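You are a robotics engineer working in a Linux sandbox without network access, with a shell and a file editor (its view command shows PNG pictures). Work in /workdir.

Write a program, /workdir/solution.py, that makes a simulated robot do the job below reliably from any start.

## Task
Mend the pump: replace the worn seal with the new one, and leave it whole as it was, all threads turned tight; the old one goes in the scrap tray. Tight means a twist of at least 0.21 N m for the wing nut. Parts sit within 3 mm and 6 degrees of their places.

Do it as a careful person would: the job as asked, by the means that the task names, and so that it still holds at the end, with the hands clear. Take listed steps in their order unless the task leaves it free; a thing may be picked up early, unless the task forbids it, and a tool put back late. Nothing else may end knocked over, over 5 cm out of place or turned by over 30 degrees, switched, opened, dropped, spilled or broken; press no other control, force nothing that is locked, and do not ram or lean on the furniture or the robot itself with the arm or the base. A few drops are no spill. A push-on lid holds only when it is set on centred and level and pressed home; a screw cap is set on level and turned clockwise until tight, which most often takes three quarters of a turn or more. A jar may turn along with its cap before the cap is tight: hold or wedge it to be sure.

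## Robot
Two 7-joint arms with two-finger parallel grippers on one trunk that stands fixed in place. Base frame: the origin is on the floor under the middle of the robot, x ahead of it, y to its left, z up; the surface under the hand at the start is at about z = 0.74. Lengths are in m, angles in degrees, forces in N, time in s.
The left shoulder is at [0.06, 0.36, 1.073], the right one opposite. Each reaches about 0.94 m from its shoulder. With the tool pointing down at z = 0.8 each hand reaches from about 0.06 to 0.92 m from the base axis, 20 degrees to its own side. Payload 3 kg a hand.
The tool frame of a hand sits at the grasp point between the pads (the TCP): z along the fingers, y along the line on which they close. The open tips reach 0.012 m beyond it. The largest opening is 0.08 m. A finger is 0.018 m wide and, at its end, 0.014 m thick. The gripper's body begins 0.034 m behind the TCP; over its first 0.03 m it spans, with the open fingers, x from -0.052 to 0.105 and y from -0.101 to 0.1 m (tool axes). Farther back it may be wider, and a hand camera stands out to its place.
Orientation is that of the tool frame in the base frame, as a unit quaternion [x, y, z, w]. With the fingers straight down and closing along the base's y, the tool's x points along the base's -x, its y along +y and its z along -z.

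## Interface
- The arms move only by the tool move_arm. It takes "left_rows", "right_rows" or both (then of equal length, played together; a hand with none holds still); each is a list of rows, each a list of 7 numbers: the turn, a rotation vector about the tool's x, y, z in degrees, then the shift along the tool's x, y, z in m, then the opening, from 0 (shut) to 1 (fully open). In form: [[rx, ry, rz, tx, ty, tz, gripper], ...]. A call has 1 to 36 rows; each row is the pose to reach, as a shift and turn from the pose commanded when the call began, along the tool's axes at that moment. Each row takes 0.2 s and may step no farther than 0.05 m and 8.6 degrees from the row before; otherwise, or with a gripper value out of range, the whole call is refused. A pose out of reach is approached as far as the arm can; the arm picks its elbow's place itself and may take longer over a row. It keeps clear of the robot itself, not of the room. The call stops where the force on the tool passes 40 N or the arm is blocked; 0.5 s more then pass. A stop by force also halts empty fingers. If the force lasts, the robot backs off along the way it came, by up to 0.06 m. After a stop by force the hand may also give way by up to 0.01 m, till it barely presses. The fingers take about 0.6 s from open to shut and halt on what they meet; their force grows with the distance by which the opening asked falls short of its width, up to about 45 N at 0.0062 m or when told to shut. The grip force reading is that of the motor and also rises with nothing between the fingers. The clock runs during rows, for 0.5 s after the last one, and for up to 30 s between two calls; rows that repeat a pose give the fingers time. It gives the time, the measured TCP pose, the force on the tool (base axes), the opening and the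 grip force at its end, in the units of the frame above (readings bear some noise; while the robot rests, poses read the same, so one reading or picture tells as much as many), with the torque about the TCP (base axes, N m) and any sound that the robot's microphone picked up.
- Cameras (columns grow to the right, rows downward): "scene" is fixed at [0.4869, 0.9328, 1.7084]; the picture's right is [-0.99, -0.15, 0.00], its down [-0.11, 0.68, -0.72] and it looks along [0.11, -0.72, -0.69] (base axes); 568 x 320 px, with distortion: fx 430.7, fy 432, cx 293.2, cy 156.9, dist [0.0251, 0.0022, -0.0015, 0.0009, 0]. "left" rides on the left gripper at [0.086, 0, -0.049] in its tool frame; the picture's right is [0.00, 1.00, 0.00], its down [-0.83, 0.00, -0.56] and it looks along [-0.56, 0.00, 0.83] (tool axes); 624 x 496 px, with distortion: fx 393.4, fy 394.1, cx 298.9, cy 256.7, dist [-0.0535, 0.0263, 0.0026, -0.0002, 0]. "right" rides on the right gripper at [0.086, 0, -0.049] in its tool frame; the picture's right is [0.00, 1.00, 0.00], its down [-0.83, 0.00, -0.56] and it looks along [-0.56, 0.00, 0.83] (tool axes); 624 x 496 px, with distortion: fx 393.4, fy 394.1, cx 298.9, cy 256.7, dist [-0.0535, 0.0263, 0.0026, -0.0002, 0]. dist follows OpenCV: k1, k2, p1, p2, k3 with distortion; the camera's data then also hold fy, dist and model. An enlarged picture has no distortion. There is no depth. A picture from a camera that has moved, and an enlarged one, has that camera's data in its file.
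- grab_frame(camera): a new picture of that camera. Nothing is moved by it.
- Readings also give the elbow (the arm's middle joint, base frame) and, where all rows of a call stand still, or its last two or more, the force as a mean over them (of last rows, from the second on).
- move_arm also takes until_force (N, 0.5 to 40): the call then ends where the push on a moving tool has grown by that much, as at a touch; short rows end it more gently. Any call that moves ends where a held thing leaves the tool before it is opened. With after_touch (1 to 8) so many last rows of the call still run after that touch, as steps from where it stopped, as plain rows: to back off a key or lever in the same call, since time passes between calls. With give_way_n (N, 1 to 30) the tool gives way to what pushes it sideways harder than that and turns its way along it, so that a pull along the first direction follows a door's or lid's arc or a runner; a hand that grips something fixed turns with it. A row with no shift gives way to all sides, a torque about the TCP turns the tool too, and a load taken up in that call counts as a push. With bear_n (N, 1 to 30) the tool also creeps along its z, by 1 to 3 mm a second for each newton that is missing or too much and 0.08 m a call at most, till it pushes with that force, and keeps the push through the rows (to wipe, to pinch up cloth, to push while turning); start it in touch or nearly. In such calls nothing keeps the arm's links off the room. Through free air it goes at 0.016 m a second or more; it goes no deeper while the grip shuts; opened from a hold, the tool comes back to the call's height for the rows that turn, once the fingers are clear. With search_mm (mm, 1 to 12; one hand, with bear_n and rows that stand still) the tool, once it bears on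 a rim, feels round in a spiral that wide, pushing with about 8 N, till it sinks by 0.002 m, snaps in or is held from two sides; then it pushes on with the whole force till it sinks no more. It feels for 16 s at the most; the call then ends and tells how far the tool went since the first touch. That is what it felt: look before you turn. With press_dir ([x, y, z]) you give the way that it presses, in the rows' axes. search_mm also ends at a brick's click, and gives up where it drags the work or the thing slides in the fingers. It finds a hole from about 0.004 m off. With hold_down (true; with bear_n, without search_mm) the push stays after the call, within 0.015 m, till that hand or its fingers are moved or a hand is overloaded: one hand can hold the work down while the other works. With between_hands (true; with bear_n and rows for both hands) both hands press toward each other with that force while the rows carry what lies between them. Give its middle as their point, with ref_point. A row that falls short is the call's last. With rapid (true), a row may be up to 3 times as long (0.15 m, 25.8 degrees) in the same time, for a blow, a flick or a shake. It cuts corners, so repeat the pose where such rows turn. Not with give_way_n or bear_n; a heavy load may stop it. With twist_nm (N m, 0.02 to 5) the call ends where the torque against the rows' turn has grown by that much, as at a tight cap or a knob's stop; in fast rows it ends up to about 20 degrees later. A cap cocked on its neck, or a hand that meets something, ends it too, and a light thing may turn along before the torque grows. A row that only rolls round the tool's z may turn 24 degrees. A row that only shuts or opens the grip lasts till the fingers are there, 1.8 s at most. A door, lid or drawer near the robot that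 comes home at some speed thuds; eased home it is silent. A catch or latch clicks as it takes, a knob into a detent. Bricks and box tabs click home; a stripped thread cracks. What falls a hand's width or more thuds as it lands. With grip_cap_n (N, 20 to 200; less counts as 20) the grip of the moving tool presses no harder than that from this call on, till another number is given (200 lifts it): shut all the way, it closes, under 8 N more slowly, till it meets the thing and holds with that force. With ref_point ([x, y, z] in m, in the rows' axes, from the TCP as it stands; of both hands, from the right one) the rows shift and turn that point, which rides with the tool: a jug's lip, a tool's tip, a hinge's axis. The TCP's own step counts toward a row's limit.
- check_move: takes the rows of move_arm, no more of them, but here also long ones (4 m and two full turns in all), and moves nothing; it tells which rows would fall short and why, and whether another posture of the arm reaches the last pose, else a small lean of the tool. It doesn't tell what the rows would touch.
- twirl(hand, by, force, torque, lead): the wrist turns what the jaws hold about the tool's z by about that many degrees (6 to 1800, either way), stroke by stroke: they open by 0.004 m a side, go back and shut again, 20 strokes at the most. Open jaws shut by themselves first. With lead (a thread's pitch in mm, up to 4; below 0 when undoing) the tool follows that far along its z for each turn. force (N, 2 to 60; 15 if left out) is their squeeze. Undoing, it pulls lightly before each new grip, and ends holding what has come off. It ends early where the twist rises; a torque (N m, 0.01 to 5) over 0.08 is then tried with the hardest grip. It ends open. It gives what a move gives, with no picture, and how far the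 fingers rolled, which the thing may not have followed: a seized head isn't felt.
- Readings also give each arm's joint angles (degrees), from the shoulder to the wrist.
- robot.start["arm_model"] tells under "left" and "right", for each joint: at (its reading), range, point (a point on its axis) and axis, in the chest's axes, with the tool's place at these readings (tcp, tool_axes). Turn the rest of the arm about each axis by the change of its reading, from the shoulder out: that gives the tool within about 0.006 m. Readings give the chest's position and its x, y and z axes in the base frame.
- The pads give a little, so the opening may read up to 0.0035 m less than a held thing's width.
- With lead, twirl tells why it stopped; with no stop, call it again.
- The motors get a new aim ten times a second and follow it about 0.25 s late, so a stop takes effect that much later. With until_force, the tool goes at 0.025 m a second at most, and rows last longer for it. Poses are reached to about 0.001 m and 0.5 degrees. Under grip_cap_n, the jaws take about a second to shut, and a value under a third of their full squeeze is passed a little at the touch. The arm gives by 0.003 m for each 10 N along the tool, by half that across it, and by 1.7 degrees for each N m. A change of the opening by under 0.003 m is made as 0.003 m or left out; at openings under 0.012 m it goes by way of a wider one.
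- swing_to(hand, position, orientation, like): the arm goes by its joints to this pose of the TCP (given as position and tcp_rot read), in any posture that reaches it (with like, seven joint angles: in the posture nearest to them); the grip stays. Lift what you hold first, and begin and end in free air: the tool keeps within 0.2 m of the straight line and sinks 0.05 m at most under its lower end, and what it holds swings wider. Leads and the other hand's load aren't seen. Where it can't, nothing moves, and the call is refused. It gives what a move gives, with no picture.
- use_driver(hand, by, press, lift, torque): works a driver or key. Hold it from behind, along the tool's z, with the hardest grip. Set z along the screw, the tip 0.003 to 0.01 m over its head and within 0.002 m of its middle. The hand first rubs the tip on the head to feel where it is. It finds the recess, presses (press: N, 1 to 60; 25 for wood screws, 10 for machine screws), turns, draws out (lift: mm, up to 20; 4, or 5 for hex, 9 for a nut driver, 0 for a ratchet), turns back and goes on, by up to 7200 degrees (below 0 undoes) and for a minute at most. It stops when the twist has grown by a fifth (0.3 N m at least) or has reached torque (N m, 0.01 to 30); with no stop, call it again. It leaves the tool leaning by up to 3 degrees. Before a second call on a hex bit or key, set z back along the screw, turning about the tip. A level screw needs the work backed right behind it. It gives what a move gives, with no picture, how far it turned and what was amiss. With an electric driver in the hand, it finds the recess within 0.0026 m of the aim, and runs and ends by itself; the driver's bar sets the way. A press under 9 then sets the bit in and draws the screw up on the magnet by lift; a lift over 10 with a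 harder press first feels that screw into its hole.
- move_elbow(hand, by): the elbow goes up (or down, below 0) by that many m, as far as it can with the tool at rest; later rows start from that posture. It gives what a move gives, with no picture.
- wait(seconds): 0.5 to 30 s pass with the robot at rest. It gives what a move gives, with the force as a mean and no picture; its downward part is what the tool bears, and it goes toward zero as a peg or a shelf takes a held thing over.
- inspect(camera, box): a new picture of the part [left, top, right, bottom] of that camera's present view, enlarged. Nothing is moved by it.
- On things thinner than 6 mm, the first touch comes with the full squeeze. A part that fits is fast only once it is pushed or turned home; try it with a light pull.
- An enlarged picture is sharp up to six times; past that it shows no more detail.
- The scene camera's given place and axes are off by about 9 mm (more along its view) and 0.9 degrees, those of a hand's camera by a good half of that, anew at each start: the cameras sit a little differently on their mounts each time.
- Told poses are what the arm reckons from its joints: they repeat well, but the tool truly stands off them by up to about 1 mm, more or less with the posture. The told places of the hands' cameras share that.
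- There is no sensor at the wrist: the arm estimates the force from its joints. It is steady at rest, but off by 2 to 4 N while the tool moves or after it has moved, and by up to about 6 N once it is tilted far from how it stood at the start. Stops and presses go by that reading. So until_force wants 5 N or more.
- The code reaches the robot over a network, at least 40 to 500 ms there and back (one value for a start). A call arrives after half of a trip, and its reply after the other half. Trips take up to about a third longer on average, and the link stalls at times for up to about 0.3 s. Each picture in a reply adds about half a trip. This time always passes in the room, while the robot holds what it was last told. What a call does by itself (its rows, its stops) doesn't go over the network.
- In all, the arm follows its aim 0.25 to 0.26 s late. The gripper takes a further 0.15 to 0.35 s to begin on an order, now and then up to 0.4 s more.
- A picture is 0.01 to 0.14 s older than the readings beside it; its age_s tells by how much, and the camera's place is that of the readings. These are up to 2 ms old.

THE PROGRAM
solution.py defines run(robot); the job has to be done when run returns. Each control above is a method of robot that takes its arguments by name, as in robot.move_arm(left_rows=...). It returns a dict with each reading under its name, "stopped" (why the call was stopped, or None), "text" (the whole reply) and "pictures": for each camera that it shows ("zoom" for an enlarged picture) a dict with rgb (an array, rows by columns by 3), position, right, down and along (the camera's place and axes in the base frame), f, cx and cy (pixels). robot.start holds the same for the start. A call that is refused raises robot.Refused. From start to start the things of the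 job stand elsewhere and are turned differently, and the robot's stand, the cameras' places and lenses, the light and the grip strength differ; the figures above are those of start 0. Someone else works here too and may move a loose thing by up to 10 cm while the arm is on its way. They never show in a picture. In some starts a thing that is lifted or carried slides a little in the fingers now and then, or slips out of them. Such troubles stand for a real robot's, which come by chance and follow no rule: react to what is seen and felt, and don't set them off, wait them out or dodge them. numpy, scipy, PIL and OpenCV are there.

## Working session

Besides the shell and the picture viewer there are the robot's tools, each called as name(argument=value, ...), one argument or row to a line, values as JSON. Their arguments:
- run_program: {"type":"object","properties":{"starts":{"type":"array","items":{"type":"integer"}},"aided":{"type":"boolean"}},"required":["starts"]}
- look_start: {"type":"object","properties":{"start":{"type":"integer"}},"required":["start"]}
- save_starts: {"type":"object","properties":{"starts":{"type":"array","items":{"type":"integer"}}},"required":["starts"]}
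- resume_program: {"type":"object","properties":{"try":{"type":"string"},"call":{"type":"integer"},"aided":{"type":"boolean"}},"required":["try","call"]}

Start 0 reads:
clock: 0.0
left_position: [0.5512, 0.2919, 1.1278]
left_tcp_rot: [0.0, 1.0, 0.0, 0.0]
left_wrist_force: [0.0, -0.1, 0.0]
left_wrist_torque: [0.01, -0.01, 0.0]
left_finger_gap: 0.08
left_finger_force: 0.0
left_joint angles: [2.8, -11.1, 4.8, 122.6, 1.0, 68.4, 7.1]
left_elbow: [0.0792, 0.3522, 1.3989]
right_position: [0.6503, -0.1528, 1.0384]
right_tcp_rot: [0.0, 1.0, 0.0, 0.0]
right_wrist_force: [0.0, 0.0, 0.1]
right_wrist_torque: [0.0, 0.0, 0.0]
right_finger_gap: 0.08
right_finger_force: 0.1
right_joint angles: [15.4, 15.0, 4.4, 103.7, -1.3, 61.4, 20.2]
right_elbow: [0.2142, -0.3109, 1.3569]
chest position: [0.0, -0.0002, 1.0731]
chest axes: [[1.0, -0.0002, 0.0], [0.0002, 1.0, 0.0], [0.0, 0.0, 1.0]]
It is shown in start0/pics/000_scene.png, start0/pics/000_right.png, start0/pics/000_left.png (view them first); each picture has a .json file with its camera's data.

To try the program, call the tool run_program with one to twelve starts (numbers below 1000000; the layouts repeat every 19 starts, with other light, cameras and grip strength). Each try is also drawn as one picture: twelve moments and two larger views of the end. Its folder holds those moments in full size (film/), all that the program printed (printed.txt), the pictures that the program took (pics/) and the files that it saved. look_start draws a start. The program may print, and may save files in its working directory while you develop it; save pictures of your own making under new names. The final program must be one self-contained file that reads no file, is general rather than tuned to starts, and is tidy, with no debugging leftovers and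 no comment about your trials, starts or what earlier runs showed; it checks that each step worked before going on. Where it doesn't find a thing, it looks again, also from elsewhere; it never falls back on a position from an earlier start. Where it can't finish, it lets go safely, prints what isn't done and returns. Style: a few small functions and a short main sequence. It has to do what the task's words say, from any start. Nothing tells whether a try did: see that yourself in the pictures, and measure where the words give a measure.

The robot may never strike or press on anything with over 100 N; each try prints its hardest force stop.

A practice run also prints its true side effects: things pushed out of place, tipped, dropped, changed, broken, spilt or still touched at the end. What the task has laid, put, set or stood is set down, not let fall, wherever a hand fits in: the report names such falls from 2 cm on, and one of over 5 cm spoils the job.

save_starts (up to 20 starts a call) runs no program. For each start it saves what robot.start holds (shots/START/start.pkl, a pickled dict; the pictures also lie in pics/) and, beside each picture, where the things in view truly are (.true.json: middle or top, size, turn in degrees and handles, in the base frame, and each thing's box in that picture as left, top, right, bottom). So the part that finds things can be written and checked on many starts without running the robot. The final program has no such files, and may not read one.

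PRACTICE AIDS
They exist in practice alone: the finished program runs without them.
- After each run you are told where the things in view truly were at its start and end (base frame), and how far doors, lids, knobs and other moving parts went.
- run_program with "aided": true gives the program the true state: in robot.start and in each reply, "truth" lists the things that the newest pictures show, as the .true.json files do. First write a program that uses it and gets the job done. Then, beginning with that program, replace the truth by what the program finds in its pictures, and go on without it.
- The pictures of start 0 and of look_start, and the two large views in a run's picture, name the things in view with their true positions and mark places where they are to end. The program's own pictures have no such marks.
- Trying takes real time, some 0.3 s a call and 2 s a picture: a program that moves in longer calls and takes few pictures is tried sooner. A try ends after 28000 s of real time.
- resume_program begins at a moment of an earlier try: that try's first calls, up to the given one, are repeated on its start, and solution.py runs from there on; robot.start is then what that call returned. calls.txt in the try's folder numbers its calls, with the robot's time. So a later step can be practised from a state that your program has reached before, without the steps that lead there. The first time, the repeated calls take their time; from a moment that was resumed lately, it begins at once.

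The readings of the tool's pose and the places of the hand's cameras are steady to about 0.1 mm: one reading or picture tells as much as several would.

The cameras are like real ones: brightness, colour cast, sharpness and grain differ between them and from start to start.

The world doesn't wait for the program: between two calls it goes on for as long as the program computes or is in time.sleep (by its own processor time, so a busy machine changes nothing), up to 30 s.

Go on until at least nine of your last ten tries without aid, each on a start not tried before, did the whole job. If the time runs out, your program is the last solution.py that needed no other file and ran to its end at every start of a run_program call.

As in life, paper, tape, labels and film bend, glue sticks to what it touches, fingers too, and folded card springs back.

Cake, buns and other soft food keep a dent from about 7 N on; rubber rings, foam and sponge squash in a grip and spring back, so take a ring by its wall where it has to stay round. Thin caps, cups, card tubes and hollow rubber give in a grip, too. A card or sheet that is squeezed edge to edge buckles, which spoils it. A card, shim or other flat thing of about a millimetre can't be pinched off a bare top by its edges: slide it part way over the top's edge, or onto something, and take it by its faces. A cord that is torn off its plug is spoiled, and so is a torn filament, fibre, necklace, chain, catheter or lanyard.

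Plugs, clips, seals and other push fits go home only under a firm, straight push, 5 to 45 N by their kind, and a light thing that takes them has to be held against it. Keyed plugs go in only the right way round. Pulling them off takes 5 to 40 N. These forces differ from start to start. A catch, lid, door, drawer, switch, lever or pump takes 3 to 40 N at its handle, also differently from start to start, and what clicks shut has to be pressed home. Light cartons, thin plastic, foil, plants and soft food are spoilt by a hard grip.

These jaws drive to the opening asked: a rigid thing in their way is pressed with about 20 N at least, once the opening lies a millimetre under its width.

```bash
cd /workdir; ls -laR . | head -50; cat start0/pics/*.json; nproc; free -g; python3 -c "import cv2, scipy, numpy; print(cv2.__version__, scipy.__version__, numpy.__version__)"
```

```text
.:
total 16
drwxr-xr-x  4 agent agent 4096 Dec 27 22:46 .
drwxr-xr-x 22 root  root  4096 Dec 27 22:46 ..
drwxr-xr-x  2 agent agent 4096 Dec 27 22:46 pics
drwxr-xr-x  3 agent agent 4096 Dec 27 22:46 start0

./pics:
total 8
drwxr-xr-x 2 agent agent 4096 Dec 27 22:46 .
drwxr-xr-x 4 agent agent 4096 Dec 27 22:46 ..

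./start0:
total 12
drwxr-xr-x 3 agent agent 4096 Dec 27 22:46 .
drwxr-xr-x 4 agent agent 4096 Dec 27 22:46 ..
drwxr-xr-x 2 agent agent 4096 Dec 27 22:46 pics

./start0/pics:
total 1056
drwxr-xr-x 2 agent agent   4096 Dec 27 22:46 .
drwxr-xr-x 3 agent agent   4096 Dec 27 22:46 ..
-rw-r--r-- 1 agent agent    270 Jan  1  1970 000_left.json
-rw-r--r-- 1 agent agent 348118 Jan  1  1970 000_left.png
-rw-r--r-- 1 agent agent    274 Jan  1  1970 000_right.json
-rw-r--r-- 1 agent agent 409405 Jan  1  1970 000_right.png
-rw-r--r-- 1 agent agent    276 Jan  1  1970 000_scene.json
-rw-r--r-- 1 agent agent 302448 Jan  1  1970 000_scene.png
{"position": [0.4662, 0.292, 1.177], "right": [-0.0006, 1.0, -0.0004], "down": [0.8264, 0.0006, 0.5631], "along": [0.5631, 0.0, -0.8264], "f": 393.4, "cx": 298.9, "cy": 256.7, "fy": 394.1, "dist": [-0.0535, 0.0263, 0.0026, -0.0002, 0], "model": "radial", "age_s": 0.044}{"position": [0.5646, -0.1523, 1.0872], "right": [0.0002, 1.0, -0.0003], "down": [0.827, 0.0001, 0.5623], "along": [0.5623, -0.0004, -0.827], "f": 393.4, "cx": 298.9, "cy": 256.7, "fy": 394.1, "dist": [-0.0535, 0.0263, 0.0026, -0.0002, 0], "model": "radial", "age_s": 0.021}{"position": [0.4869, 0.9328, 1.7084], "right": [-0.9882, -0.1533, 0.0], "down": [-0.1056, 0.6807, -0.7249], "along": [0.1111, -0.7164, -0.6888], "f": 430.7, "cx": 293.2, "cy": 156.9, "fy": 432.0, "dist": [0.0251, 0.0022, -0.0015, 0.0009, 0], "model": "radial", "age_s": 0.08}2
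               total        used        free      shared  buff/cache   available
Mem:               3           0           3           0           0           3
Swap:              0           0           0
4.12.0 1.16.1 2.3.5
```

View /workdir/start0/pics/000_scene.png

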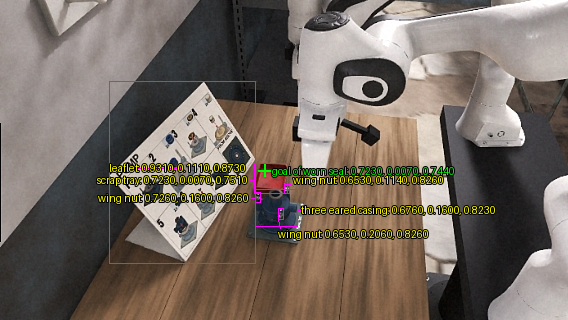

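View /workdir/start0/pics/000_right.png

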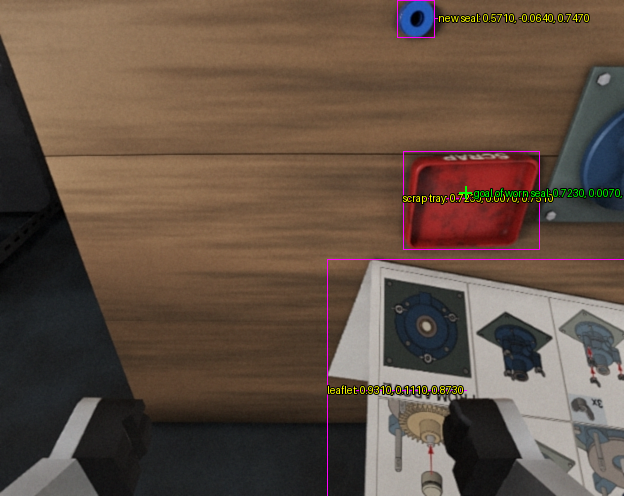

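View /workdir/start0/pics/000_left.png

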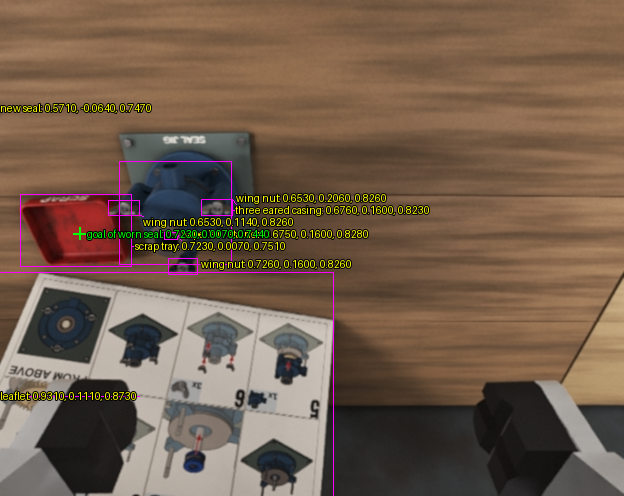

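save_starts(
  starts=[0,1,2,3,4,5,6,7,8,9,10,11,12,13,14,15,16,17,18],
)

```text
shots/0: start.pkl, pics/000_scene.true.json, pics/000_right.true.json, pics/000_left.true.json
shots/1: start.pkl, pics/000_scene.true.json, pics/000_right.true.json, pics/000_left.true.json
shots/2: start.pkl, pics/000_scene.true.json, pics/000_right.true.json, pics/000_left.true.json
shots/3: start.pkl, pics/000_scene.true.json, pics/000_right.true.json, pics/000_left.true.json
shots/4: start.pkl, pics/000_scene.true.json, pics/000_right.true.json, pics/000_left.true.json
shots/5: start.pkl, pics/000_scene.true.json, pics/000_right.true.json, pics/000_left.true.json
shots/6: start.pkl, pics/000_scene.true.json, pics/000_right.true.json, pics/000_left.true.json
shots/7: start.pkl, pics/000_scene.true.json, pics/000_right.true.json, pics/000_left.true.json
shots/8: start.pkl, pics/000_scene.true.json, pics/000_right.true.json, pics/000_left.true.json
shots/9: start.pkl, pics/000_scene.true.json, pics/000_right.true.json, pics/000_left.true.json
shots/10: start.pkl, pics/000_scene.true.json, pics/000_right.true.json, pics/000_left.true.json
shots/11: start.pkl, pics/000_scene.true.json, pics/000_right.true.json, pics/000_left.true.json
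shots/12: start.pkl, pics/000_scene.true.json, pics/000_right.true.json, pics/000_left.true.json
shots/13: start.pkl, pics/000_scene.true.json, pics/000_right.true.json, pics/000_left.true.json
shots/14: start.pkl, pics/000_scene.true.json, pics/000_right.true.json, pics/000_left.true.json
shots/15: start.pkl, pics/000_scene.true.json, pics/000_right.true.json, pics/000_left.true.json
shots/16: start.pkl, pics/000_scene.true.json, pics/000_right.true.json, pics/000_left.true.json
shots/17: start.pkl, pics/000_scene.true.json, pics/000_right.true.json, pics/000_left.true.json
shots/18: start.pkl, pics/000_scene.true.json, pics/000_right.true.json, pics/000_left.true.json
```

```bash
cd /workdir; for f in shots/0/pics/*.true.json; do echo $f; cat $f; echo; done; python3 -c "
import pickle
d=pickle.load(open('shots/0/start.pkl','rb'))
for k,v in d.items():
    if k=='pictures':
        for c,p in v.items(): print(c,{a:(b if a!='rgb' else b.shape) for a,b in p.items()})
    else: print(k,':',v)
"
```

```text
shots/0/pics/000_left.true.json
{"time_s": 0.0, "things": [{"name": "new seal", "centre": [0.571, -0.064, 0.747], "size": [0.024, 0.024, 0.014], "yaw": 117.0, "tilt": 0, "foot_top_z": [0.74, 0.754], "box": [-30, 94, -13, 120]}, {"name": "three eared casing", "centre": [0.676, 0.16, 0.823], "size": [0.108, 0.118, 0.062], "yaw": -90.0, "tilt": 0, "foot_top_z": [0.792, 0.854], "box": [119, 161, 231, 264]}, {"name": "impeller retainer", "centre": [0.675, 0.16, 0.828], "size": [0.018, 0.018, 0.013], "yaw": -90.0, "tilt": 0, "foot_top_z": [0.822, 0.835], "box": [164, 232, 177, 239]}, {"name": "wing nut", "centre": [0.726, 0.16, 0.826], "size": [0.029, 0.012, 0.017], "yaw": -90.0, "tilt": 0, "foot_top_z": [0.818, 0.835], "box": [168, 258, 197, 274]}, {"name": "wing nut", "centre":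 [0.653, 0.206, 0.826], "size": [0.029, 0.012, 0.017], "yaw": -90.0, "tilt": 0, "foot_top_z": [0.818, 0.835], "box": [201, 199, 232, 215]}, {"name": "wing nut", "centre": [0.653, 0.114, 0.826], "size": [0.029, 0.012, 0.017], "yaw": -90.0, "tilt": 0, "foot_top_z": [0.818, 0.835], "box": [108, 200, 139, 215]}, {"name": "scrap", "top": [0.723, 0.007, 0.744], "size": [0.104, 0.084], "yaw": -88.0}, {"name": "scrap tray", "centre": [0.723, 0.007, 0.751], "size": [0.11, 0.09, 0.022], "yaw": -88.0, "tilt": 0, "foot_top_z": [0.74, 0.762], "box": [20, 194, 131, 266]}, {"name": "leaflet", "centre": [0.931, 0.111, 0.873], "size": [0.42, 0.193, 0.265], "yaw": -102.0, "tilt": 0, "foot_top_z": [0.74, 1.005], "box": [-32, 272, 333, 523]}]}
shots/0/pics/000_right.true.json
{"time_s": 0.0, "things": [{"name": "new seal", "centre": [0.571, -0.064, 0.747], "size": [0.024, 0.024, 0.014], "yaw": 117.0, "tilt": 0, "foot_top_z": [0.74, 0.754], "box": [397, 0, 434, 37]}, {"name": "three eared casing", "centre": [0.676, 0.16, 0.823], "size": [0.108, 0.118, 0.062], "yaw": -90.0, "tilt": 0, "foot_top_z": [0.792, 0.854]}, {"name": "impeller retainer", "centre": [0.675, 0.16, 0.828], "size": [0.018, 0.018, 0.013], "yaw": -90.0, "tilt": 0, "foot_top_z": [0.822, 0.835]}, {"name": "wing nut", "centre": [0.726, 0.16, 0.826], "size": [0.029, 0.012, 0.017], "yaw": -90.0, "tilt": 0, "foot_top_z": [0.818, 0.835]}, {"name": "wing nut", "centre": [0.653, 0.206, 0.826], "size": [0.029, 0.012, 0.017], "yaw": -90.0, "tilt": 0, "foot_top_z": [0.818, 0.835]}, {"name": "wing nut", "centre": [0.653, 0.114, 0.826], "size": [0.029, 0.012, 0.017], "yaw": -90.0, "tilt": 0, "foot_top_z": [0.818, 0.835]}, {"name": "scrap", "top": [0.723, 0.007, 0.744], "size": [0.104, 0.084], "yaw": -88.0}, {"name": "scrap tray", "centre":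 [0.723, 0.007, 0.751], "size": [0.11, 0.09, 0.022], "yaw": -88.0, "tilt": 0, "foot_top_z": [0.74, 0.762], "box": [403, 151, 539, 249]}, {"name": "leaflet", "centre": [0.931, 0.111, 0.873], "size": [0.42, 0.193, 0.265], "yaw": -102.0, "tilt": 0, "foot_top_z": [0.74, 1.005], "box": [327, 259, 629, 523]}]}
shots/0/pics/000_scene.true.json
{"time_s": 0.0, "things": [{"name": "new seal", "centre": [0.571, -0.064, 0.747], "size": [0.024, 0.024, 0.014], "yaw": 117.0, "tilt": 0, "foot_top_z": [0.74, 0.754]}, {"name": "three eared casing", "centre": [0.676, 0.16, 0.823], "size": [0.108, 0.118, 0.062], "yaw": -90.0, "tilt": 0, "foot_top_z": [0.792, 0.854], "box": [255, 189, 297, 226]}, {"name": "impeller retainer", "centre": [0.675, 0.16, 0.828], "size": [0.018, 0.018, 0.013], "yaw": -90.0, "tilt": 0, "foot_top_z": [0.822, 0.835]}, {"name": "wing nut", "centre": [0.726, 0.16, 0.826], "size": [0.029, 0.012, 0.017], "yaw": -90.0, "tilt": 0, "foot_top_z": [0.818, 0.835], "box": [255, 192, 260, 202]}, {"name": "wing nut", "centre": [0.653, 0.206, 0.826], "size": [0.029, 0.012, 0.017], "yaw": -90.0, "tilt": 0, "foot_top_z": [0.818, 0.835], "box": [278, 208, 283, 219]}, {"name": "wing nut", "centre": [0.653, 0.114, 0.826], "size": [0.029, 0.012, 0.017], "yaw": -90.0, "tilt": 0, "foot_top_z": [0.818, 0.835], "box": [284, 184, 289, 193]}, {"name": "scrap", "top": [0.723, 0.007, 0.744], "size": [0.104, 0.084], "yaw": -88.0}, {"name": "scrap tray", "centre": [0.723, 0.007, 0.751], "size": [0.11, 0.09, 0.022], "yaw": -88.0, "tilt": 0, "foot_top_z": [0.74, 0.762], "box": [254, 163, 287, 193]}, {"name": "leaflet", "centre": [0.931, 0.111, 0.873], "size": [0.42, 0.193, 0.265], "yaw": -102.0, "tilt": 0, "foot_top_z": [0.74, 1.005], "box": [109, 81, 255, 263]}]}
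stopped : None
text : clock: 0.0
left_position: [0.5512, 0.2919, 1.1278]
left_tcp_rot: [0.0, 1.0, 0.0, 0.0]
left_wrist_force: [0.0, -0.1, 0.0]
left_wrist_torque: [0.01, -0.01, 0.0]
left_finger_gap: 0.08
left_finger_force: 0.0
left_joint angles: [2.8, -11.1, 4.8, 122.6, 1.0, 68.4, 7.1]
left_elbow: [0.0792, 0.3522, 1.3989]
right_position: [0.6503, -0.1528, 1.0384]
right_tcp_rot: [0.0, 1.0, 0.0, 0.0]
right_wrist_force: [0.0, 0.0, 0.1]
right_wrist_torque: [0.0, 0.0, 0.0]
right_finger_gap: 0.08
right_finger_force: 0.1
right_joint angles: [15.4, 15.0, 4.4, 103.7, -1.3, 61.4, 20.2]
right_elbow: [0.2142, -0.3109, 1.3569]
chest position: [0.0, -0.0002, 1.0731]
chest axes: [[1.0, -0.0002, 0.0], [0.0002, 1.0, 0.0], [0.0, 0.0, 1.0]]
clock : 0.0
left_position : [0.5512, 0.2919, 1.1278]
left_tcp_rot : [0.0, 1.0, 0.0, 0.0]
left_wrist_force : [0.0, -0.1, 0.0]
left_wrist_torque : [0.01, -0.01, 0.0]
left_finger_gap : 0.08
left_finger_force : 0.0
left_joint angles : [2.8, -11.1, 4.8, 122.6, 1.0, 68.4, 7.1]
left_elbow : [0.0792, 0.3522, 1.3989]
right_position : [0.6503, -0.1528, 1.0384]
right_tcp_rot : [0.0, 1.0, 0.0, 0.0]
right_wrist_force : [0.0, 0.0, 0.1]
right_wrist_torque : [0.0, 0.0, 0.0]
right_finger_gap : 0.08
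right_finger_force : 0.1
right_joint angles : [15.4, 15.0, 4.4, 103.7, -1.3, 61.4, 20.2]
right_elbow : [0.2142, -0.3109, 1.3569]
chest position : [0.0, -0.0002, 1.0731]
chest axes : [[1.0, -0.0002, 0.0], [0.0002, 1.0, 0.0], [0.0, 0.0, 1.0]]
scene {'position': array([0.4869, 0.9328, 1.7084]), 'right': array([-0.9882, -0.1533,  0.    ]), 'down': array([-0.1056,  0.6807, -0.7249]), 'along': array([ 0.1111, -0.7164, -0.6888]), 'f': 430.7, 'cx': 293.2, 'cy': 156.9, 'fy': 432.0, 'dist': array([ 0.0251,  0.0022, -0.0015,  0.0009,  0.    ]), 'model': 'radial', 'age_s': 0.08, 'rgb': (320, 568, 3)}
right {'position': array([ 0.5646, -0.1523,  1.0872]), 'right': array([ 2.e-04,  1.e+00, -3.e-04]), 'down': array([8.270e-01, 1.000e-04, 5.623e-01]), 'along': array([ 5.623e-01, -4.000e-04, -8.270e-01]), 'f': 393.4, 'cx': 298.9, 'cy': 256.7, 'fy': 394.1, 'dist': array([-0.0535,  0.0263,  0.0026, -0.0002,  0.    ]), 'model': 'radial', 'age_s': 0.021, 'rgb': (496, 624, 3)}
left {'position': array([0.4662, 0.292 , 1.177 ]), 'right': array([-6.e-04,  1.e+00, -4.e-04]), 'down': array([8.264e-01, 6.000e-04, 5.631e-01]), 'along': array([ 0.5631,  0.    , -0.8264]), 'f': 393.4, 'cx': 298.9, 'cy': 256.7, 'fy': 394.1, 'dist': array([-0.0535,  0.0263,  0.0026, -0.0002,  0.    ]), 'model': 'radial', 'age_s': 0.044, 'rgb': (496, 624, 3)}
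arm_model : {'left': {'at': [2.76, -11.12, 4.78, 122.62, 1.01, 68.42, 7.09], 'range': [[-164.0, 164.0], [-99.0, 99.0], [-164.0, 164.0], [6.0, 174.0], [-164.0, 164.0], [-33.0, 179.0], [-209.0, 119.0]], 'point': [[0.06, 0.36, 0.0], [0.06, 0.36, 0.0], [-0.0009, 0.3629, 0.3101], [0.0794, 0.3522, 0.3259], [0.4637, 0.303, 0.2617], [0.4637, 0.303, 0.2617], [0.5511, 0.2921, 0.1548]], 'axis': [[0.0, 0.0, -1.0], [0.0481, 0.9988, 0.0], [0.1927, -0.0093, -0.9812], [0.1296, 0.9914, 0.0161], [-0.9231, 0.1147, 0.3671], [0.1232, 0.9924, -0.0003], [-0.0007, 0.0004, 1.0]], 'slides': [False, False, False, False, False, False, False], 'tcp': [0.5512, 0.2921, 0.0548], 'tool_axes': [[-1.0, -0.0002, -0.0007], [-0.0002, 1.0, -0.0004], [0.0007, -0.0004, -1.0]]}, 'right': {'at': [15.35, 14.97, 4.36, 103.71, -1.28, 61.37, 20.22], 'range': [[-164.0, 164.0], [-99.0, 99.0], [-164.0, 164.0], [6.0, 174.0], [-164.0, 164.0], [-33.0, 179.0], [-209.0, 119.0]], 'point': [[0.06, -0.36, 0.0], [0.06, -0.36, 0.0], [0.1387, -0.3384, 0.3053], [0.2137, -0.3113, 0.284], [0.5677, -0.1831, 0.1724], [0.5677, -0.1831, 0.1724], [0.6503, -0.1528, 0.0654]], 'axis': [[0.0, 0.0, 1.0], [-0.2648, 0.9643, 0.0], [0.249, 0.0684, 0.9661], [-0.3348, 0.9421, 0.0196], [0.8238, 0.3028, -0.4792], [-0.345, 0.9386, 0.0], [-0.0001, 0.0, -1.0]], 'slides': [False, False, False, False, False, False, False], 'tcp': [0.6503, -0.1528, -0.0346], 'tool_axes': [[-1.0, 0.0007, 0.0001], [0.0007, 1.0, 0.0], [-0.0001, 0.0, -1.0]]}}
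```

```bash
cd /workdir; python3 -c "
import cv2,numpy as np
ims=[cv2.imread(f'shots/{i}/pics/000_scene.png') for i in range(19)]
print([i.shape for i in ims])
ims=[cv2.resize(i,(568,320)) for i in ims]+[np.zeros((320,568,3),np.uint8)]
cv2.imwrite('/tmp/m1.png',np.vstack([np.hstack(ims[r*3:r*3+3]) for r in range(3)]))
cv2.imwrite('/tmp/m2.png',np.vstack([np.hstack(ims[9+r*3:9+r*3+3]) for r in range(3)]))
"
```

```text
[(320, 568, 3), (320, 568, 3), (320, 568, 3), (320, 568, 3), (320, 568, 3), (320, 568, 3), (320, 568, 3), (320, 568, 3), (320, 568, 3), (320, 568, 3), (320, 568, 3), (320, 568, 3), (320, 568, 3), (320, 568, 3), (320, 568, 3), (320, 568, 3), (320, 568, 3), (320, 568, 3), (320, 568, 3)]
```

View /tmp/m1.png

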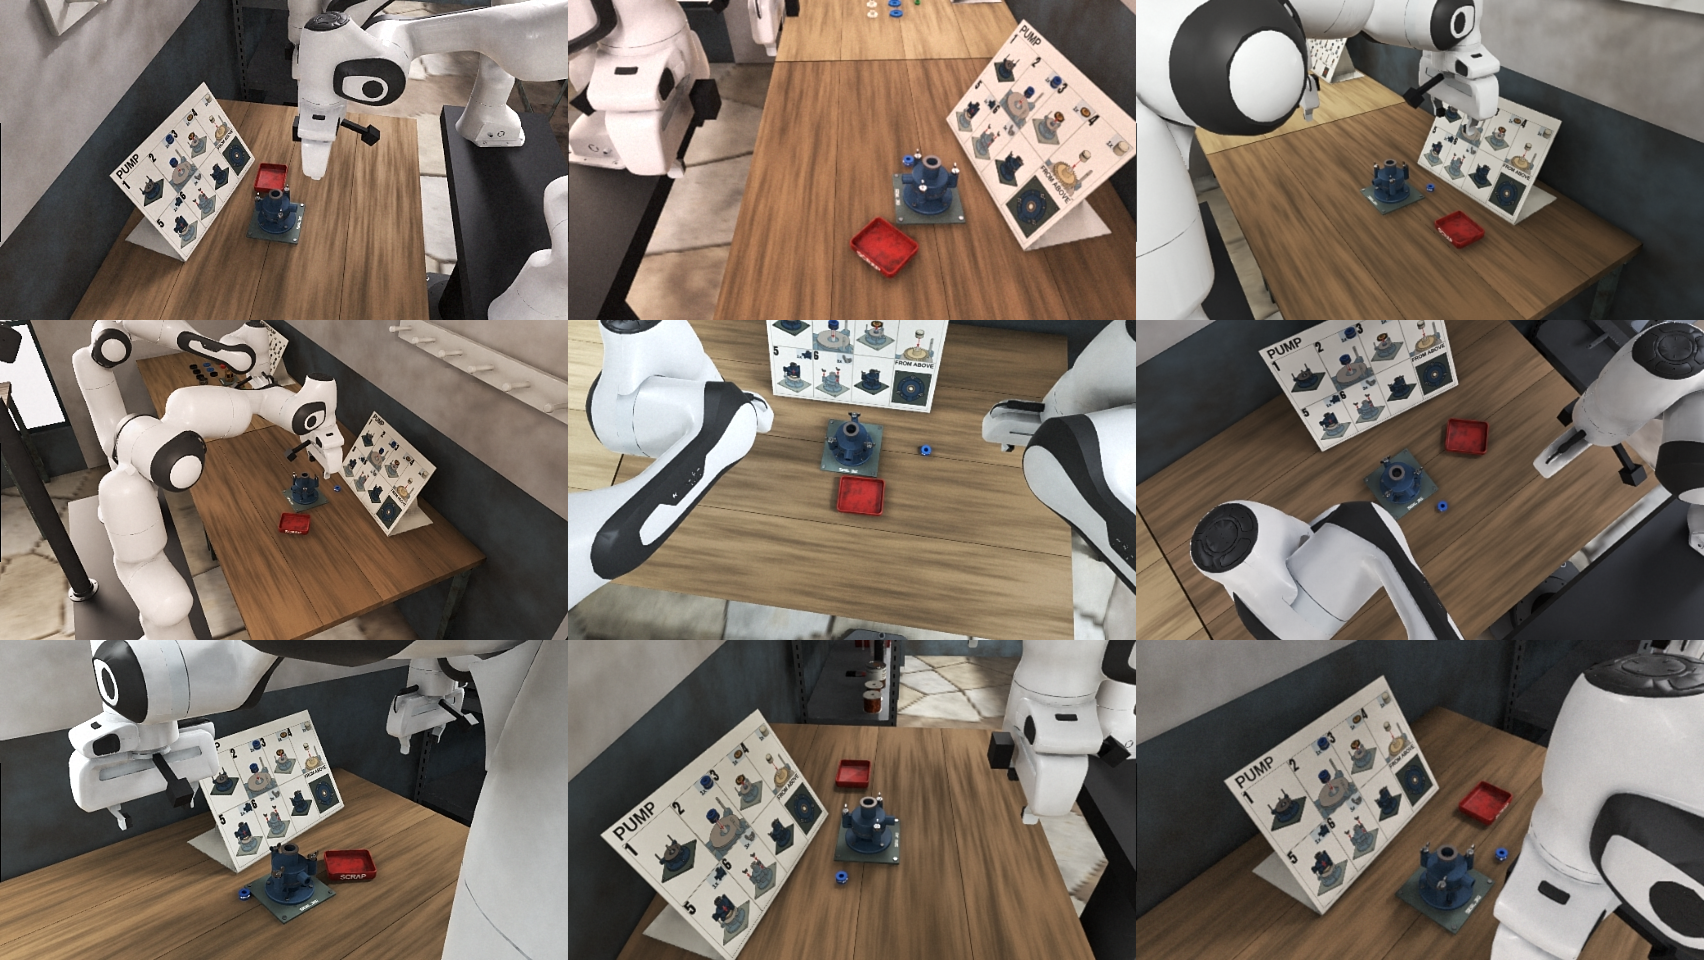

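```bash
cd /workdir; python3 -c "
import json,pickle
for i in range(19):
    T={}
    d=pickle.load(open(f'shots/{i}/start.pkl','rb'))
    print('---',i,d['left_position'],d['right_position'],d['chest position'], d['left_tcp_rot'], 'scene',d['pictures']['scene']['position'], d['pictures']['left']['f'],d['pictures']['left']['rgb'].shape)
    for c in ['scene','left','right']:
        j=json.load(open(f'shots/{i}/pics/000_{c}.true.json'))
        for t in j['things']:
            k=(t['name'],tuple(t.get('centre',t.get('top'))))
            T[k]=t
    for k,t in T.items():
        if k[0]=='scrap': continue
        print('   ',k[0],k[1],t['size'],t['yaw'],t.get('foot_top_z'))
"
```

```text
--- 0 [0.5512, 0.2919, 1.1278] [0.6503, -0.1528, 1.0384] [0.0, -0.0002, 1.0731] [0.0, 1.0, 0.0, 0.0] scene [0.4869 0.9328 1.7084] 393.4 (496, 624, 3)
    new seal (0.571, -0.064, 0.747) [0.024, 0.024, 0.014] 117.0 [0.74, 0.754]
    three eared casing (0.676, 0.16, 0.823) [0.108, 0.118, 0.062] -90.0 [0.792, 0.854]
    impeller retainer (0.675, 0.16, 0.828) [0.018, 0.018, 0.013] -90.0 [0.822, 0.835]
    wing nut (0.726, 0.16, 0.826) [0.029, 0.012, 0.017] -90.0 [0.818, 0.835]
    wing nut (0.653, 0.206, 0.826) [0.029, 0.012, 0.017] -90.0 [0.818, 0.835]
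    wing nut (0.653, 0.114, 0.826) [0.029, 0.012, 0.017] -90.0 [0.818, 0.835]
    scrap tray (0.723, 0.007, 0.751) [0.11, 0.09, 0.022] -88.0 [0.74, 0.762]
    leaflet (0.931, 0.111, 0.873) [0.42, 0.193, 0.265] -102.0 [0.74, 1.005]
--- 1 [0.4678, 0.3059, 1.0586] [0.4078, -0.0477, 1.1045] [0.0001, -0.0, 1.073] [0.0, 1.0, 0.0, 0.0] scene [ 0.6238 -0.4551  1.4635] 393.4 (496, 624, 3)
    new seal (0.744, 0.272, 0.747) [0.024, 0.024, 0.014] 35.0 [0.74, 0.754]
    three eared casing (0.776, 0.16, 0.823) [0.108, 0.118, 0.062] -90.0 [0.792, 0.854]
    wing nut (0.826, 0.16, 0.826) [0.029, 0.012, 0.017] -90.0 [0.818, 0.835]
    wing nut (0.753, 0.206, 0.826) [0.029, 0.012, 0.017] -90.0 [0.818, 0.835]
    wing nut (0.753, 0.114, 0.826) [0.029, 0.012, 0.017] -90.0 [0.818, 0.835]
--- 2 [0.4283, 0.309, 1.0331] [0.5939, -0.1238, 1.1291] [0.0, 0.0001, 1.0732] [0.001, 1.0, 0.0, 0.0] scene [ 0.1138 -0.7279  1.4944] 393.4 (496, 624, 3)
    new seal (0.735, 0.166, 0.747) [0.024, 0.024, 0.014] -3.0 [0.74, 0.754]
    three eared casing (0.626, 0.21, 0.823) [0.108, 0.118, 0.062] -90.0 [0.792, 0.854]
    wing nut (0.676, 0.21, 0.826) [0.029, 0.012, 0.017] -90.0 [0.818, 0.835]
    wing nut (0.603, 0.256, 0.826) [0.029, 0.012, 0.017] -90.0 [0.818, 0.835]
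    wing nut (0.603, 0.164, 0.826) [0.029, 0.012, 0.017] -90.0 [0.818, 0.835]
    scrap tray (0.685, -0.04, 0.751) [0.11, 0.09, 0.022] -90.0 [0.74, 0.762]
--- 3 [0.5985, 0.3413, 1.0913] [0.5896, -0.1683, 1.1054] [0.0, -0.0001, 1.073] [0.0, 1.0, 0.0, 0.0] scene [ 0.1101 -1.0943  1.8562] 393.4 (496, 624, 3)
    new seal (0.814, 0.094, 0.747) [0.024, 0.024, 0.014] 124.0 [0.74, 0.754]
    three eared casing (0.676, 0.11, 0.823) [0.108, 0.118, 0.062] -90.0 [0.792, 0.854]
    wing nut (0.726, 0.11, 0.826) [0.029, 0.012, 0.017] -90.0 [0.818, 0.835]
    wing nut (0.653, 0.156, 0.826) [0.029, 0.012, 0.017] -90.0 [0.818, 0.835]
    wing nut (0.653, 0.064, 0.826) [0.029, 0.012, 0.017] -90.0 [0.818, 0.835]
    scrap tray (0.57, -0.021, 0.751) [0.11, 0.09, 0.022] -33.0 [0.74, 0.762]
--- 4 [0.5483, 0.3647, 1.0678] [0.5607, -0.1637, 1.1137] [0.0001, -0.0001, 1.0731] [0.0, 1.0, 0.0, 0.0] scene [0.2762 0.0664 1.7003] 393.4 (496, 624, 3)
    new seal (0.691, -0.028, 0.747) [0.024, 0.024, 0.014] 32.0 [0.74, 0.754]
    three eared casing (0.676, 0.16, 0.823) [0.108, 0.118, 0.062] -90.0 [0.792, 0.854]
    impeller retainer (0.675, 0.16, 0.828) [0.018, 0.018, 0.013] -90.0 [0.822, 0.835]
    wing nut (0.726, 0.16, 0.826) [0.029, 0.012, 0.017] -90.0 [0.818, 0.835]
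    wing nut (0.653, 0.206, 0.826) [0.029, 0.012, 0.017] -90.0 [0.818, 0.835]
    wing nut (0.653, 0.114, 0.826) [0.029, 0.012, 0.017] -90.0 [0.818, 0.835]
    scrap tray (0.548, 0.119, 0.751) [0.11, 0.09, 0.022] 92.0 [0.74, 0.762]
--- 5 [0.5319, 0.4289, 1.0629] [0.4081, -0.0471, 1.0781] [-0.0002, -0.0, 1.0729] [-0.001, 1.0, 0.001, -0.001] scene [0.3867 0.2901 1.7049] 393.4 (496, 624, 3)
    new seal (0.511, 0.159, 0.747) [0.024, 0.024, 0.014] 53.0 [0.74, 0.754]
    three eared casing (0.626, 0.21, 0.823) [0.108, 0.118, 0.062] -90.0 [0.792, 0.854]
    impeller retainer (0.625, 0.21, 0.828) [0.018, 0.018, 0.013] -90.0 [0.822, 0.835]
    wing nut (0.676, 0.21, 0.826) [0.029, 0.012, 0.017] -90.0 [0.818, 0.835]
    wing nut (0.603, 0.256, 0.826) [0.029, 0.012, 0.017] -90.0 [0.818, 0.835]
    wing nut (0.603, 0.164, 0.826) [0.029, 0.012, 0.017] -90.0 [0.818, 0.835]
    scrap tray (0.62, -0.009, 0.751) [0.11, 0.09, 0.022] 46.0 [0.74, 0.762]
--- 6 [0.604, 0.3271, 1.0473] [0.5491, -0.2317, 1.0389] [-0.0001, 0.0, 1.073] [0.001, 1.0, 0.0, 0.001] scene [0.0485 0.5225 1.3644] 393.4 (496, 624, 3)
    new seal (0.67, 0.148, 0.747) [0.024, 0.024, 0.014] -25.0 [0.74, 0.754]
    three eared casing (0.626, 0.06, 0.823) [0.108, 0.118, 0.062] -90.0 [0.792, 0.854]
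    wing nut (0.676, 0.06, 0.826) [0.029, 0.012, 0.017] -90.0 [0.818, 0.835]
    wing nut (0.603, 0.106, 0.826) [0.029, 0.012, 0.017] -90.0 [0.818, 0.835]
    wing nut (0.603, 0.014, 0.826) [0.029, 0.012, 0.017] -90.0 [0.818, 0.835]
    scrap tray (0.602, -0.1, 0.751) [0.11, 0.09, 0.022] -124.0 [0.74, 0.762]
    leaflet (0.876, -0.073, 0.873) [0.42, 0.193, 0.265] -80.0 [0.74, 1.005]
--- 7 [0.4985, 0.3243, 1.0588] [0.5236, -0.1323, 1.1324] [0.0001, 0.0, 1.0729] [0.001, 1.0, 0.0, 0.0] scene [0.6661 0.7842 1.4054] 393.4 (496, 624, 3)
    new seal (0.772, 0.233, 0.747) [0.024, 0.024, 0.014] 15.0 [0.74, 0.754]
    three eared casing (0.726, 0.11, 0.823) [0.108, 0.118, 0.062] -90.0 [0.792, 0.854]
    wing nut (0.776, 0.11, 0.826) [0.029, 0.012, 0.017] -90.0 [0.818, 0.835]
    wing nut (0.703, 0.156, 0.826) [0.029, 0.012, 0.017] -90.0 [0.818, 0.835]
    wing nut (0.703, 0.064, 0.826) [0.029, 0.012, 0.017] -90.0 [0.818, 0.835]
--- 8 [0.4881, 0.1824, 1.0636] [0.5164, -0.3143, 1.1219] [0.0001, -0.0001, 1.0731] [0.0, 1.0, 0.0, 0.0] scene [0.4454 0.4518 1.4783] 393.4 (496, 624, 3)
    new seal (0.677, -0.128, 0.747) [0.024, 0.024, 0.014] 56.0 [0.74, 0.754]
    three eared casing (0.726, 0.01, 0.823) [0.108, 0.118, 0.062] -90.0 [0.792, 0.854]
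    wing nut (0.776, 0.01, 0.826) [0.029, 0.012, 0.017] -90.0 [0.818, 0.835]
    wing nut (0.703, 0.056, 0.826) [0.029, 0.012, 0.017] -90.0 [0.818, 0.835]
    wing nut (0.703, -0.036, 0.826) [0.029, 0.012, 0.017] -90.0 [0.818, 0.835]
--- 9 [0.4425, 0.2632, 1.0438] [0.6567, -0.1078, 1.0608] [-0.0, 0.0, 1.0732] [0.0, 1.0, 0.0, 0.0] scene [ 0.34   -0.5652  1.3359] 393.4 (496, 624, 3)
    new seal (0.667, 0.271, 0.747) [0.024, 0.024, 0.014] -58.0 [0.74, 0.754]
    three eared casing (0.626, 0.11, 0.823) [0.108, 0.118, 0.062] -90.0 [0.792, 0.854]
    impeller retainer (0.625, 0.11, 0.828) [0.018, 0.018, 0.013] -90.0 [0.822, 0.835]
    wing nut (0.676, 0.11, 0.826) [0.029, 0.012, 0.017] -90.0 [0.818, 0.835]
    wing nut (0.603, 0.156, 0.826) [0.029, 0.012, 0.017] -90.0 [0.818, 0.835]
    wing nut (0.603, 0.064, 0.826) [0.029, 0.012, 0.017] -90.0 [0.818, 0.835]
    scrap tray (0.613, -0.048, 0.751) [0.11, 0.09, 0.022] 125.0 [0.74, 0.762]
    leaflet (0.888, -0.016, 0.873) [0.42, 0.193, 0.265] -93.0 [0.74, 1.005]
--- 10 [0.6246, 0.2484, 1.0608] [0.5502, -0.2868, 1.0623] [-0.0, 0.0001, 1.0729] [0.001, 1.0, 0.0, 0.0] scene [ 0.065  -0.7583  2.1928] 393.4 (496, 624, 3)
    new seal (0.543, -0.044, 0.747) [0.024, 0.024, 0.014] 39.0 [0.74, 0.754]
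    three eared casing (0.726, 0.06, 0.823) [0.108, 0.118, 0.062] -90.0 [0.792, 0.854]
    wing nut (0.776, 0.06, 0.826) [0.029, 0.012, 0.017] -90.0 [0.818, 0.835]
    wing nut (0.703, 0.106, 0.826) [0.029, 0.012, 0.017] -90.0 [0.818, 0.835]
    wing nut (0.703, 0.014, 0.826) [0.029, 0.012, 0.017] -90.0 [0.818, 0.835]
    scrap tray (0.749, -0.166, 0.751) [0.11, 0.09, 0.022] 164.0 [0.74, 0.762]
--- 11 [0.6046, 0.2585, 1.0308] [0.621, -0.2419, 1.0741] [0.0, -0.0001, 1.0731] [0.0, 1.0, 0.0, 0.0] scene [0.1519 0.66   1.1781] 393.4 (496, 624, 3)
    new seal (0.657, 0.157, 0.747) [0.024, 0.024, 0.014] 103.0 [0.74, 0.754]
    three eared casing (0.726, 0.01, 0.823) [0.108, 0.118, 0.062] -90.0 [0.792, 0.854]
    wing nut (0.776, 0.01, 0.826) [0.029, 0.012, 0.017] -90.0 [0.818, 0.835]
    wing nut (0.703, 0.056, 0.826) [0.029, 0.012, 0.017] -90.0 [0.818, 0.835]
    wing nut (0.703, -0.036, 0.826) [0.029, 0.012, 0.017] -90.0 [0.818, 0.835]
    scrap tray (0.601, -0.11, 0.751) [0.11, 0.09, 0.022] -14.0 [0.74, 0.762]
--- 12 [0.5842, 0.2563, 1.1131] [0.5546, -0.3314, 1.129] [-0.0001, 0.0001, 1.0731] [0.0, 1.0, 0.0, 0.0] scene [-0.004  -0.8059  1.504 ] 393.4 (496, 624, 3)
    new seal (0.655, -0.117, 0.747) [0.024, 0.024, 0.014] -174.0 [0.74, 0.754]
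    three eared casing (0.676, 0.01, 0.823) [0.108, 0.118, 0.062] -90.0 [0.792, 0.854]
    wing nut (0.726, 0.01, 0.826) [0.029, 0.012, 0.017] -90.0 [0.818, 0.835]
    wing nut (0.653, 0.056, 0.826) [0.029, 0.012, 0.017] -90.0 [0.818, 0.835]
    wing nut (0.653, -0.036, 0.826) [0.029, 0.012, 0.017] -90.0 [0.818, 0.835]
    scrap tray (0.735, -0.24, 0.751) [0.11, 0.09, 0.022] -90.0 [0.74, 0.762]
--- 13 [0.4965, 0.2119, 1.1263] [0.5353, -0.1957, 1.0596] [0.0001, -0.0001, 1.073] [0.0, 1.0, 0.0, -0.001] scene [0.2964 0.6349 1.3767] 393.4 (496, 624, 3)
    new seal (0.609, 0.214, 0.747) [0.024, 0.024, 0.014] 60.0 [0.74, 0.754]
    three eared casing (0.626, 0.06, 0.823) [0.108, 0.118, 0.062] -90.0 [0.792, 0.854]
    impeller retainer (0.625, 0.06, 0.828) [0.018, 0.018, 0.013] -90.0 [0.822, 0.835]
    wing nut (0.676, 0.06, 0.826) [0.029, 0.012, 0.017] -90.0 [0.818, 0.835]
    wing nut (0.603, 0.106, 0.826) [0.029, 0.012, 0.017] -90.0 [0.818, 0.835]
    wing nut (0.603, 0.014, 0.826) [0.029, 0.012, 0.017] -90.0 [0.818, 0.835]
    scrap tray (0.685, -0.19, 0.751) [0.11, 0.09, 0.022] -90.0 [0.74, 0.762]
--- 14 [0.4421, 0.3134, 1.1118] [0.6284, -0.0986, 1.1136] [0.0002, -0.0, 1.073] [0.0, 1.0, 0.0, 0.0] scene [0.4151 0.5381 1.5459] 393.4 (496, 624, 3)
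    new seal (0.607, 0.007, 0.747) [0.024, 0.024, 0.014] 66.0 [0.74, 0.754]
    three eared casing (0.626, 0.16, 0.823) [0.108, 0.118, 0.062] -90.0 [0.792, 0.854]
    impeller retainer (0.625, 0.16, 0.828) [0.018, 0.018, 0.013] -90.0 [0.822, 0.835]
    wing nut (0.676, 0.16, 0.826) [0.029, 0.012, 0.017] -90.0 [0.818, 0.835]
    wing nut (0.603, 0.206, 0.826) [0.029, 0.012, 0.017] -90.0 [0.818, 0.835]
    wing nut (0.603, 0.114, 0.826) [0.029, 0.012, 0.017] -90.0 [0.818, 0.835]
    scrap tray (0.685, -0.09, 0.751) [0.11, 0.09, 0.022] -90.0 [0.74, 0.762]
--- 15 [0.5731, 0.3491, 1.068] [0.5705, -0.2568, 1.1148] [-0.0, 0.0001, 1.0731] [0.0, 1.0, 0.0, 0.0] scene [0.4835 0.1201 1.7185] 393.4 (496, 624, 3)
    new seal (0.805, -0.002, 0.747) [0.024, 0.024, 0.014] 128.0 [0.74, 0.754]
    three eared casing (0.726, 0.11, 0.823) [0.108, 0.118, 0.062] -90.0 [0.792, 0.854]
    impeller retainer (0.725, 0.11, 0.828) [0.018, 0.018, 0.013] -90.0 [0.822, 0.835]
    wing nut (0.776, 0.11, 0.826) [0.029, 0.012, 0.017] -90.0 [0.818, 0.835]
    wing nut (0.703, 0.156, 0.826) [0.029, 0.012, 0.017] -90.0 [0.818, 0.835]
    wing nut (0.703, 0.064, 0.826) [0.029, 0.012, 0.017] -90.0 [0.818, 0.835]
    scrap tray (0.785, -0.14, 0.751) [0.11, 0.09, 0.022] -90.0 [0.74, 0.762]
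--- 16 [0.5386, 0.2884, 1.0686] [0.4774, -0.1968, 1.0426] [-0.0001, 0.0001, 1.0729] [0.0, 1.0, 0.0, 0.0] scene [ 0.4993 -0.5729  1.3882] 393.4 (496, 624, 3)
    new seal (0.719, -0.047, 0.747) [0.024, 0.024, 0.014] -134.0 [0.74, 0.754]
    three eared casing (0.676, 0.11, 0.823) [0.108, 0.118, 0.062] -90.0 [0.792, 0.854]
    wing nut (0.726, 0.11, 0.826) [0.029, 0.012, 0.017] -90.0 [0.818, 0.835]
    wing nut (0.653, 0.156, 0.826) [0.029, 0.012, 0.017] -90.0 [0.818, 0.835]
    wing nut (0.653, 0.064, 0.826) [0.029, 0.012, 0.017] -90.0 [0.818, 0.835]
    scrap tray (0.735, -0.14, 0.751) [0.11, 0.09, 0.022] -90.0 [0.74, 0.762]
--- 17 [0.4939, 0.2255, 1.1308] [0.6432, -0.2049, 1.0633] [0.0001, -0.0002, 1.0732] [0.0, 1.0, 0.0, -0.001] scene [0.3367 0.6184 1.3807] 393.4 (496, 624, 3)
    new seal (0.801, -0.073, 0.747) [0.024, 0.024, 0.014] -151.0 [0.74, 0.754]
    three eared casing (0.776, 0.11, 0.823) [0.108, 0.118, 0.062] -90.0 [0.792, 0.854]
    wing nut (0.826, 0.11, 0.826) [0.029, 0.012, 0.017] -90.0 [0.818, 0.835]
    wing nut (0.753, 0.156, 0.826) [0.029, 0.012, 0.017] -90.0 [0.818, 0.835]
    wing nut (0.753, 0.064, 0.826) [0.029, 0.012, 0.017] -90.0 [0.818, 0.835]
    scrap tray (0.69, -0.092, 0.751) [0.11, 0.09, 0.022] -100.0 [0.74, 0.762]
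--- 18 [0.4793, 0.2767, 1.1226] [0.5841, -0.1793, 1.1257] [0.0, 0.0001, 1.0731] [0.0, 1.0, 0.0, 0.001] scene [0.225  0.7052 1.2001] 393.4 (496, 624, 3)
    new seal (0.712, 0.161, 0.747) [0.024, 0.024, 0.014] -147.0 [0.74, 0.754]
    three eared casing (0.626, 0.11, 0.823) [0.108, 0.118, 0.062] -90.0 [0.792, 0.854]
    wing nut (0.676, 0.11, 0.826) [0.029, 0.012, 0.017] -90.0 [0.818, 0.835]
    wing nut (0.603, 0.156, 0.826) [0.029, 0.012, 0.017] -90.0 [0.818, 0.835]
    wing nut (0.603, 0.064, 0.826) [0.029, 0.012, 0.017] -90.0 [0.818, 0.835]
    scrap tray (0.6, -0.091, 0.751) [0.11, 0.09, 0.022] 92.0 [0.74, 0.762]
```

```bash
mkdir -p /workdir/dev && cd /workdir && cat > dev/lib.py <<'EOF'
import time
import cv2
import numpy as np
from scipy.spatial.transform import Rotation as Rot

DOWN = Rot.from_quat([0, 1, 0, 0])


def down(yaw=0.0):
    return Rot.from_euler('z', yaw, degrees=True) * DOWN


class Hand:
    def __init__(self, robot, side):
        self.robot, self.side = robot, side
        self.last = robot.start
        self.p = np.array(robot.start[side + '_position'], float)
        self.R = Rot.from_quat(robot.start[side + '_tcp_rot'])
        self.g = min(1.0, robot.start[side + '_finger_gap'] / 0.08)

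    def get(self, key):
        return np.array(self.last[self.side + '_' + key])

    def sync(self):
        self.p = self.get('position').astype(float)
        self.R = Rot.from_quat(self.get('tcp_rot'))

    def show(self, tag=''):
        r = self.last
        print(tag, 't=%.1f' % r['clock'], 'pos', self.get('position'), 'cmd', self.p.round(4),
              'eul', (Rot.from_quat(self.get('tcp_rot')) * DOWN.inv()).as_euler('xyz', degrees=True).round(1),
              'F', self.get('wrist_force'), 'T', self.get('wrist_torque'), 'gap', self.get('finger_gap'),
              'gf', self.get('finger_force'), 'j7', self.get('joint angles')[6], 'stopped', r['stopped'], r.get('sound', ''))

    def go(self, p=None, R=None, g=None, step=0.045, turn=8.0, hold=0, **kw):
        p = self.p if p is None else np.array(p, float)
        R = self.R if R is None else R
        g = self.g if g is None else g
        d = self.R.inv().apply(p - self.p)
        rv = (self.R.inv() * R).as_rotvec(degrees=True)
        n = max(1, int(np.ceil(max(np.linalg.norm(d) / step, np.linalg.norm(rv) / turn))))
        if n + hold > 36:
            self.go((p + self.p) / 2, self.R * Rot.from_rotvec(rv / 2, degrees=True), g, step, turn, 0, **kw)
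            if self.last['stopped']:
                return self.last
            return self.go(p, R, g, step, turn, hold, **kw)
        rows = [[*(rv * k / n), *(d * k / n), g] for k in range(1, n + 1)]
        rows += [rows[-1]] * hold
        rows = [[float(v) for v in r] for r in rows]
        self.last = self.robot.move_arm(**{self.side + '_rows': rows}, **kw)
        self.p, self.R, self.g = p, R, g
        if self.last['stopped']:
            self.sync()
        return self.last


def save(name, pic):
    import pickle
    cv2.imwrite(name + '.png', pic['rgb'][:, :, ::-1])
    pickle.dump({k: (np.array(v) if k == 'rgb' else v) for k, v in pic.items()}, open(name + '.pkl', 'wb'))
EOF
cat > dev/e1.py <<'EOF'
def run(robot):
    L = Hand(robot, 'left')
    t=time.time()
    r = L.go([0.62, 0.16, 1.05], Rot.from_euler('y', -25, degrees=True) * down(-10))
    print(time.time()-t, r.keys(), r['pictures'].keys(), type(r['pictures']))
    print(r['text'])
    L.show()
    r = robot.grab_frame(camera='left')
    print(r['text'], r.keys())
    save('leaf', r['pictures']['left'])
    for i, box in enumerate([[0, 100, 312, 348], [312, 100, 624, 348], [0, 248, 312, 496], [312, 248, 624, 496]]):
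        r = robot.inspect(camera='left', box=box)
        save('leaf%d' % i, r['pictures']['zoom'])
    print(r['text'], {k: v for k, v in r['pictures']['zoom'].items() if k != 'rgb'}, r['pictures']['zoom']['rgb'].shape)
    print([t['name'] for t in r.get('truth', [])] if isinstance(r.get('truth'), list) else r.get('truth'))
EOF
cat dev/lib.py dev/e1.py > solution.py
```

```text
(no output)
```

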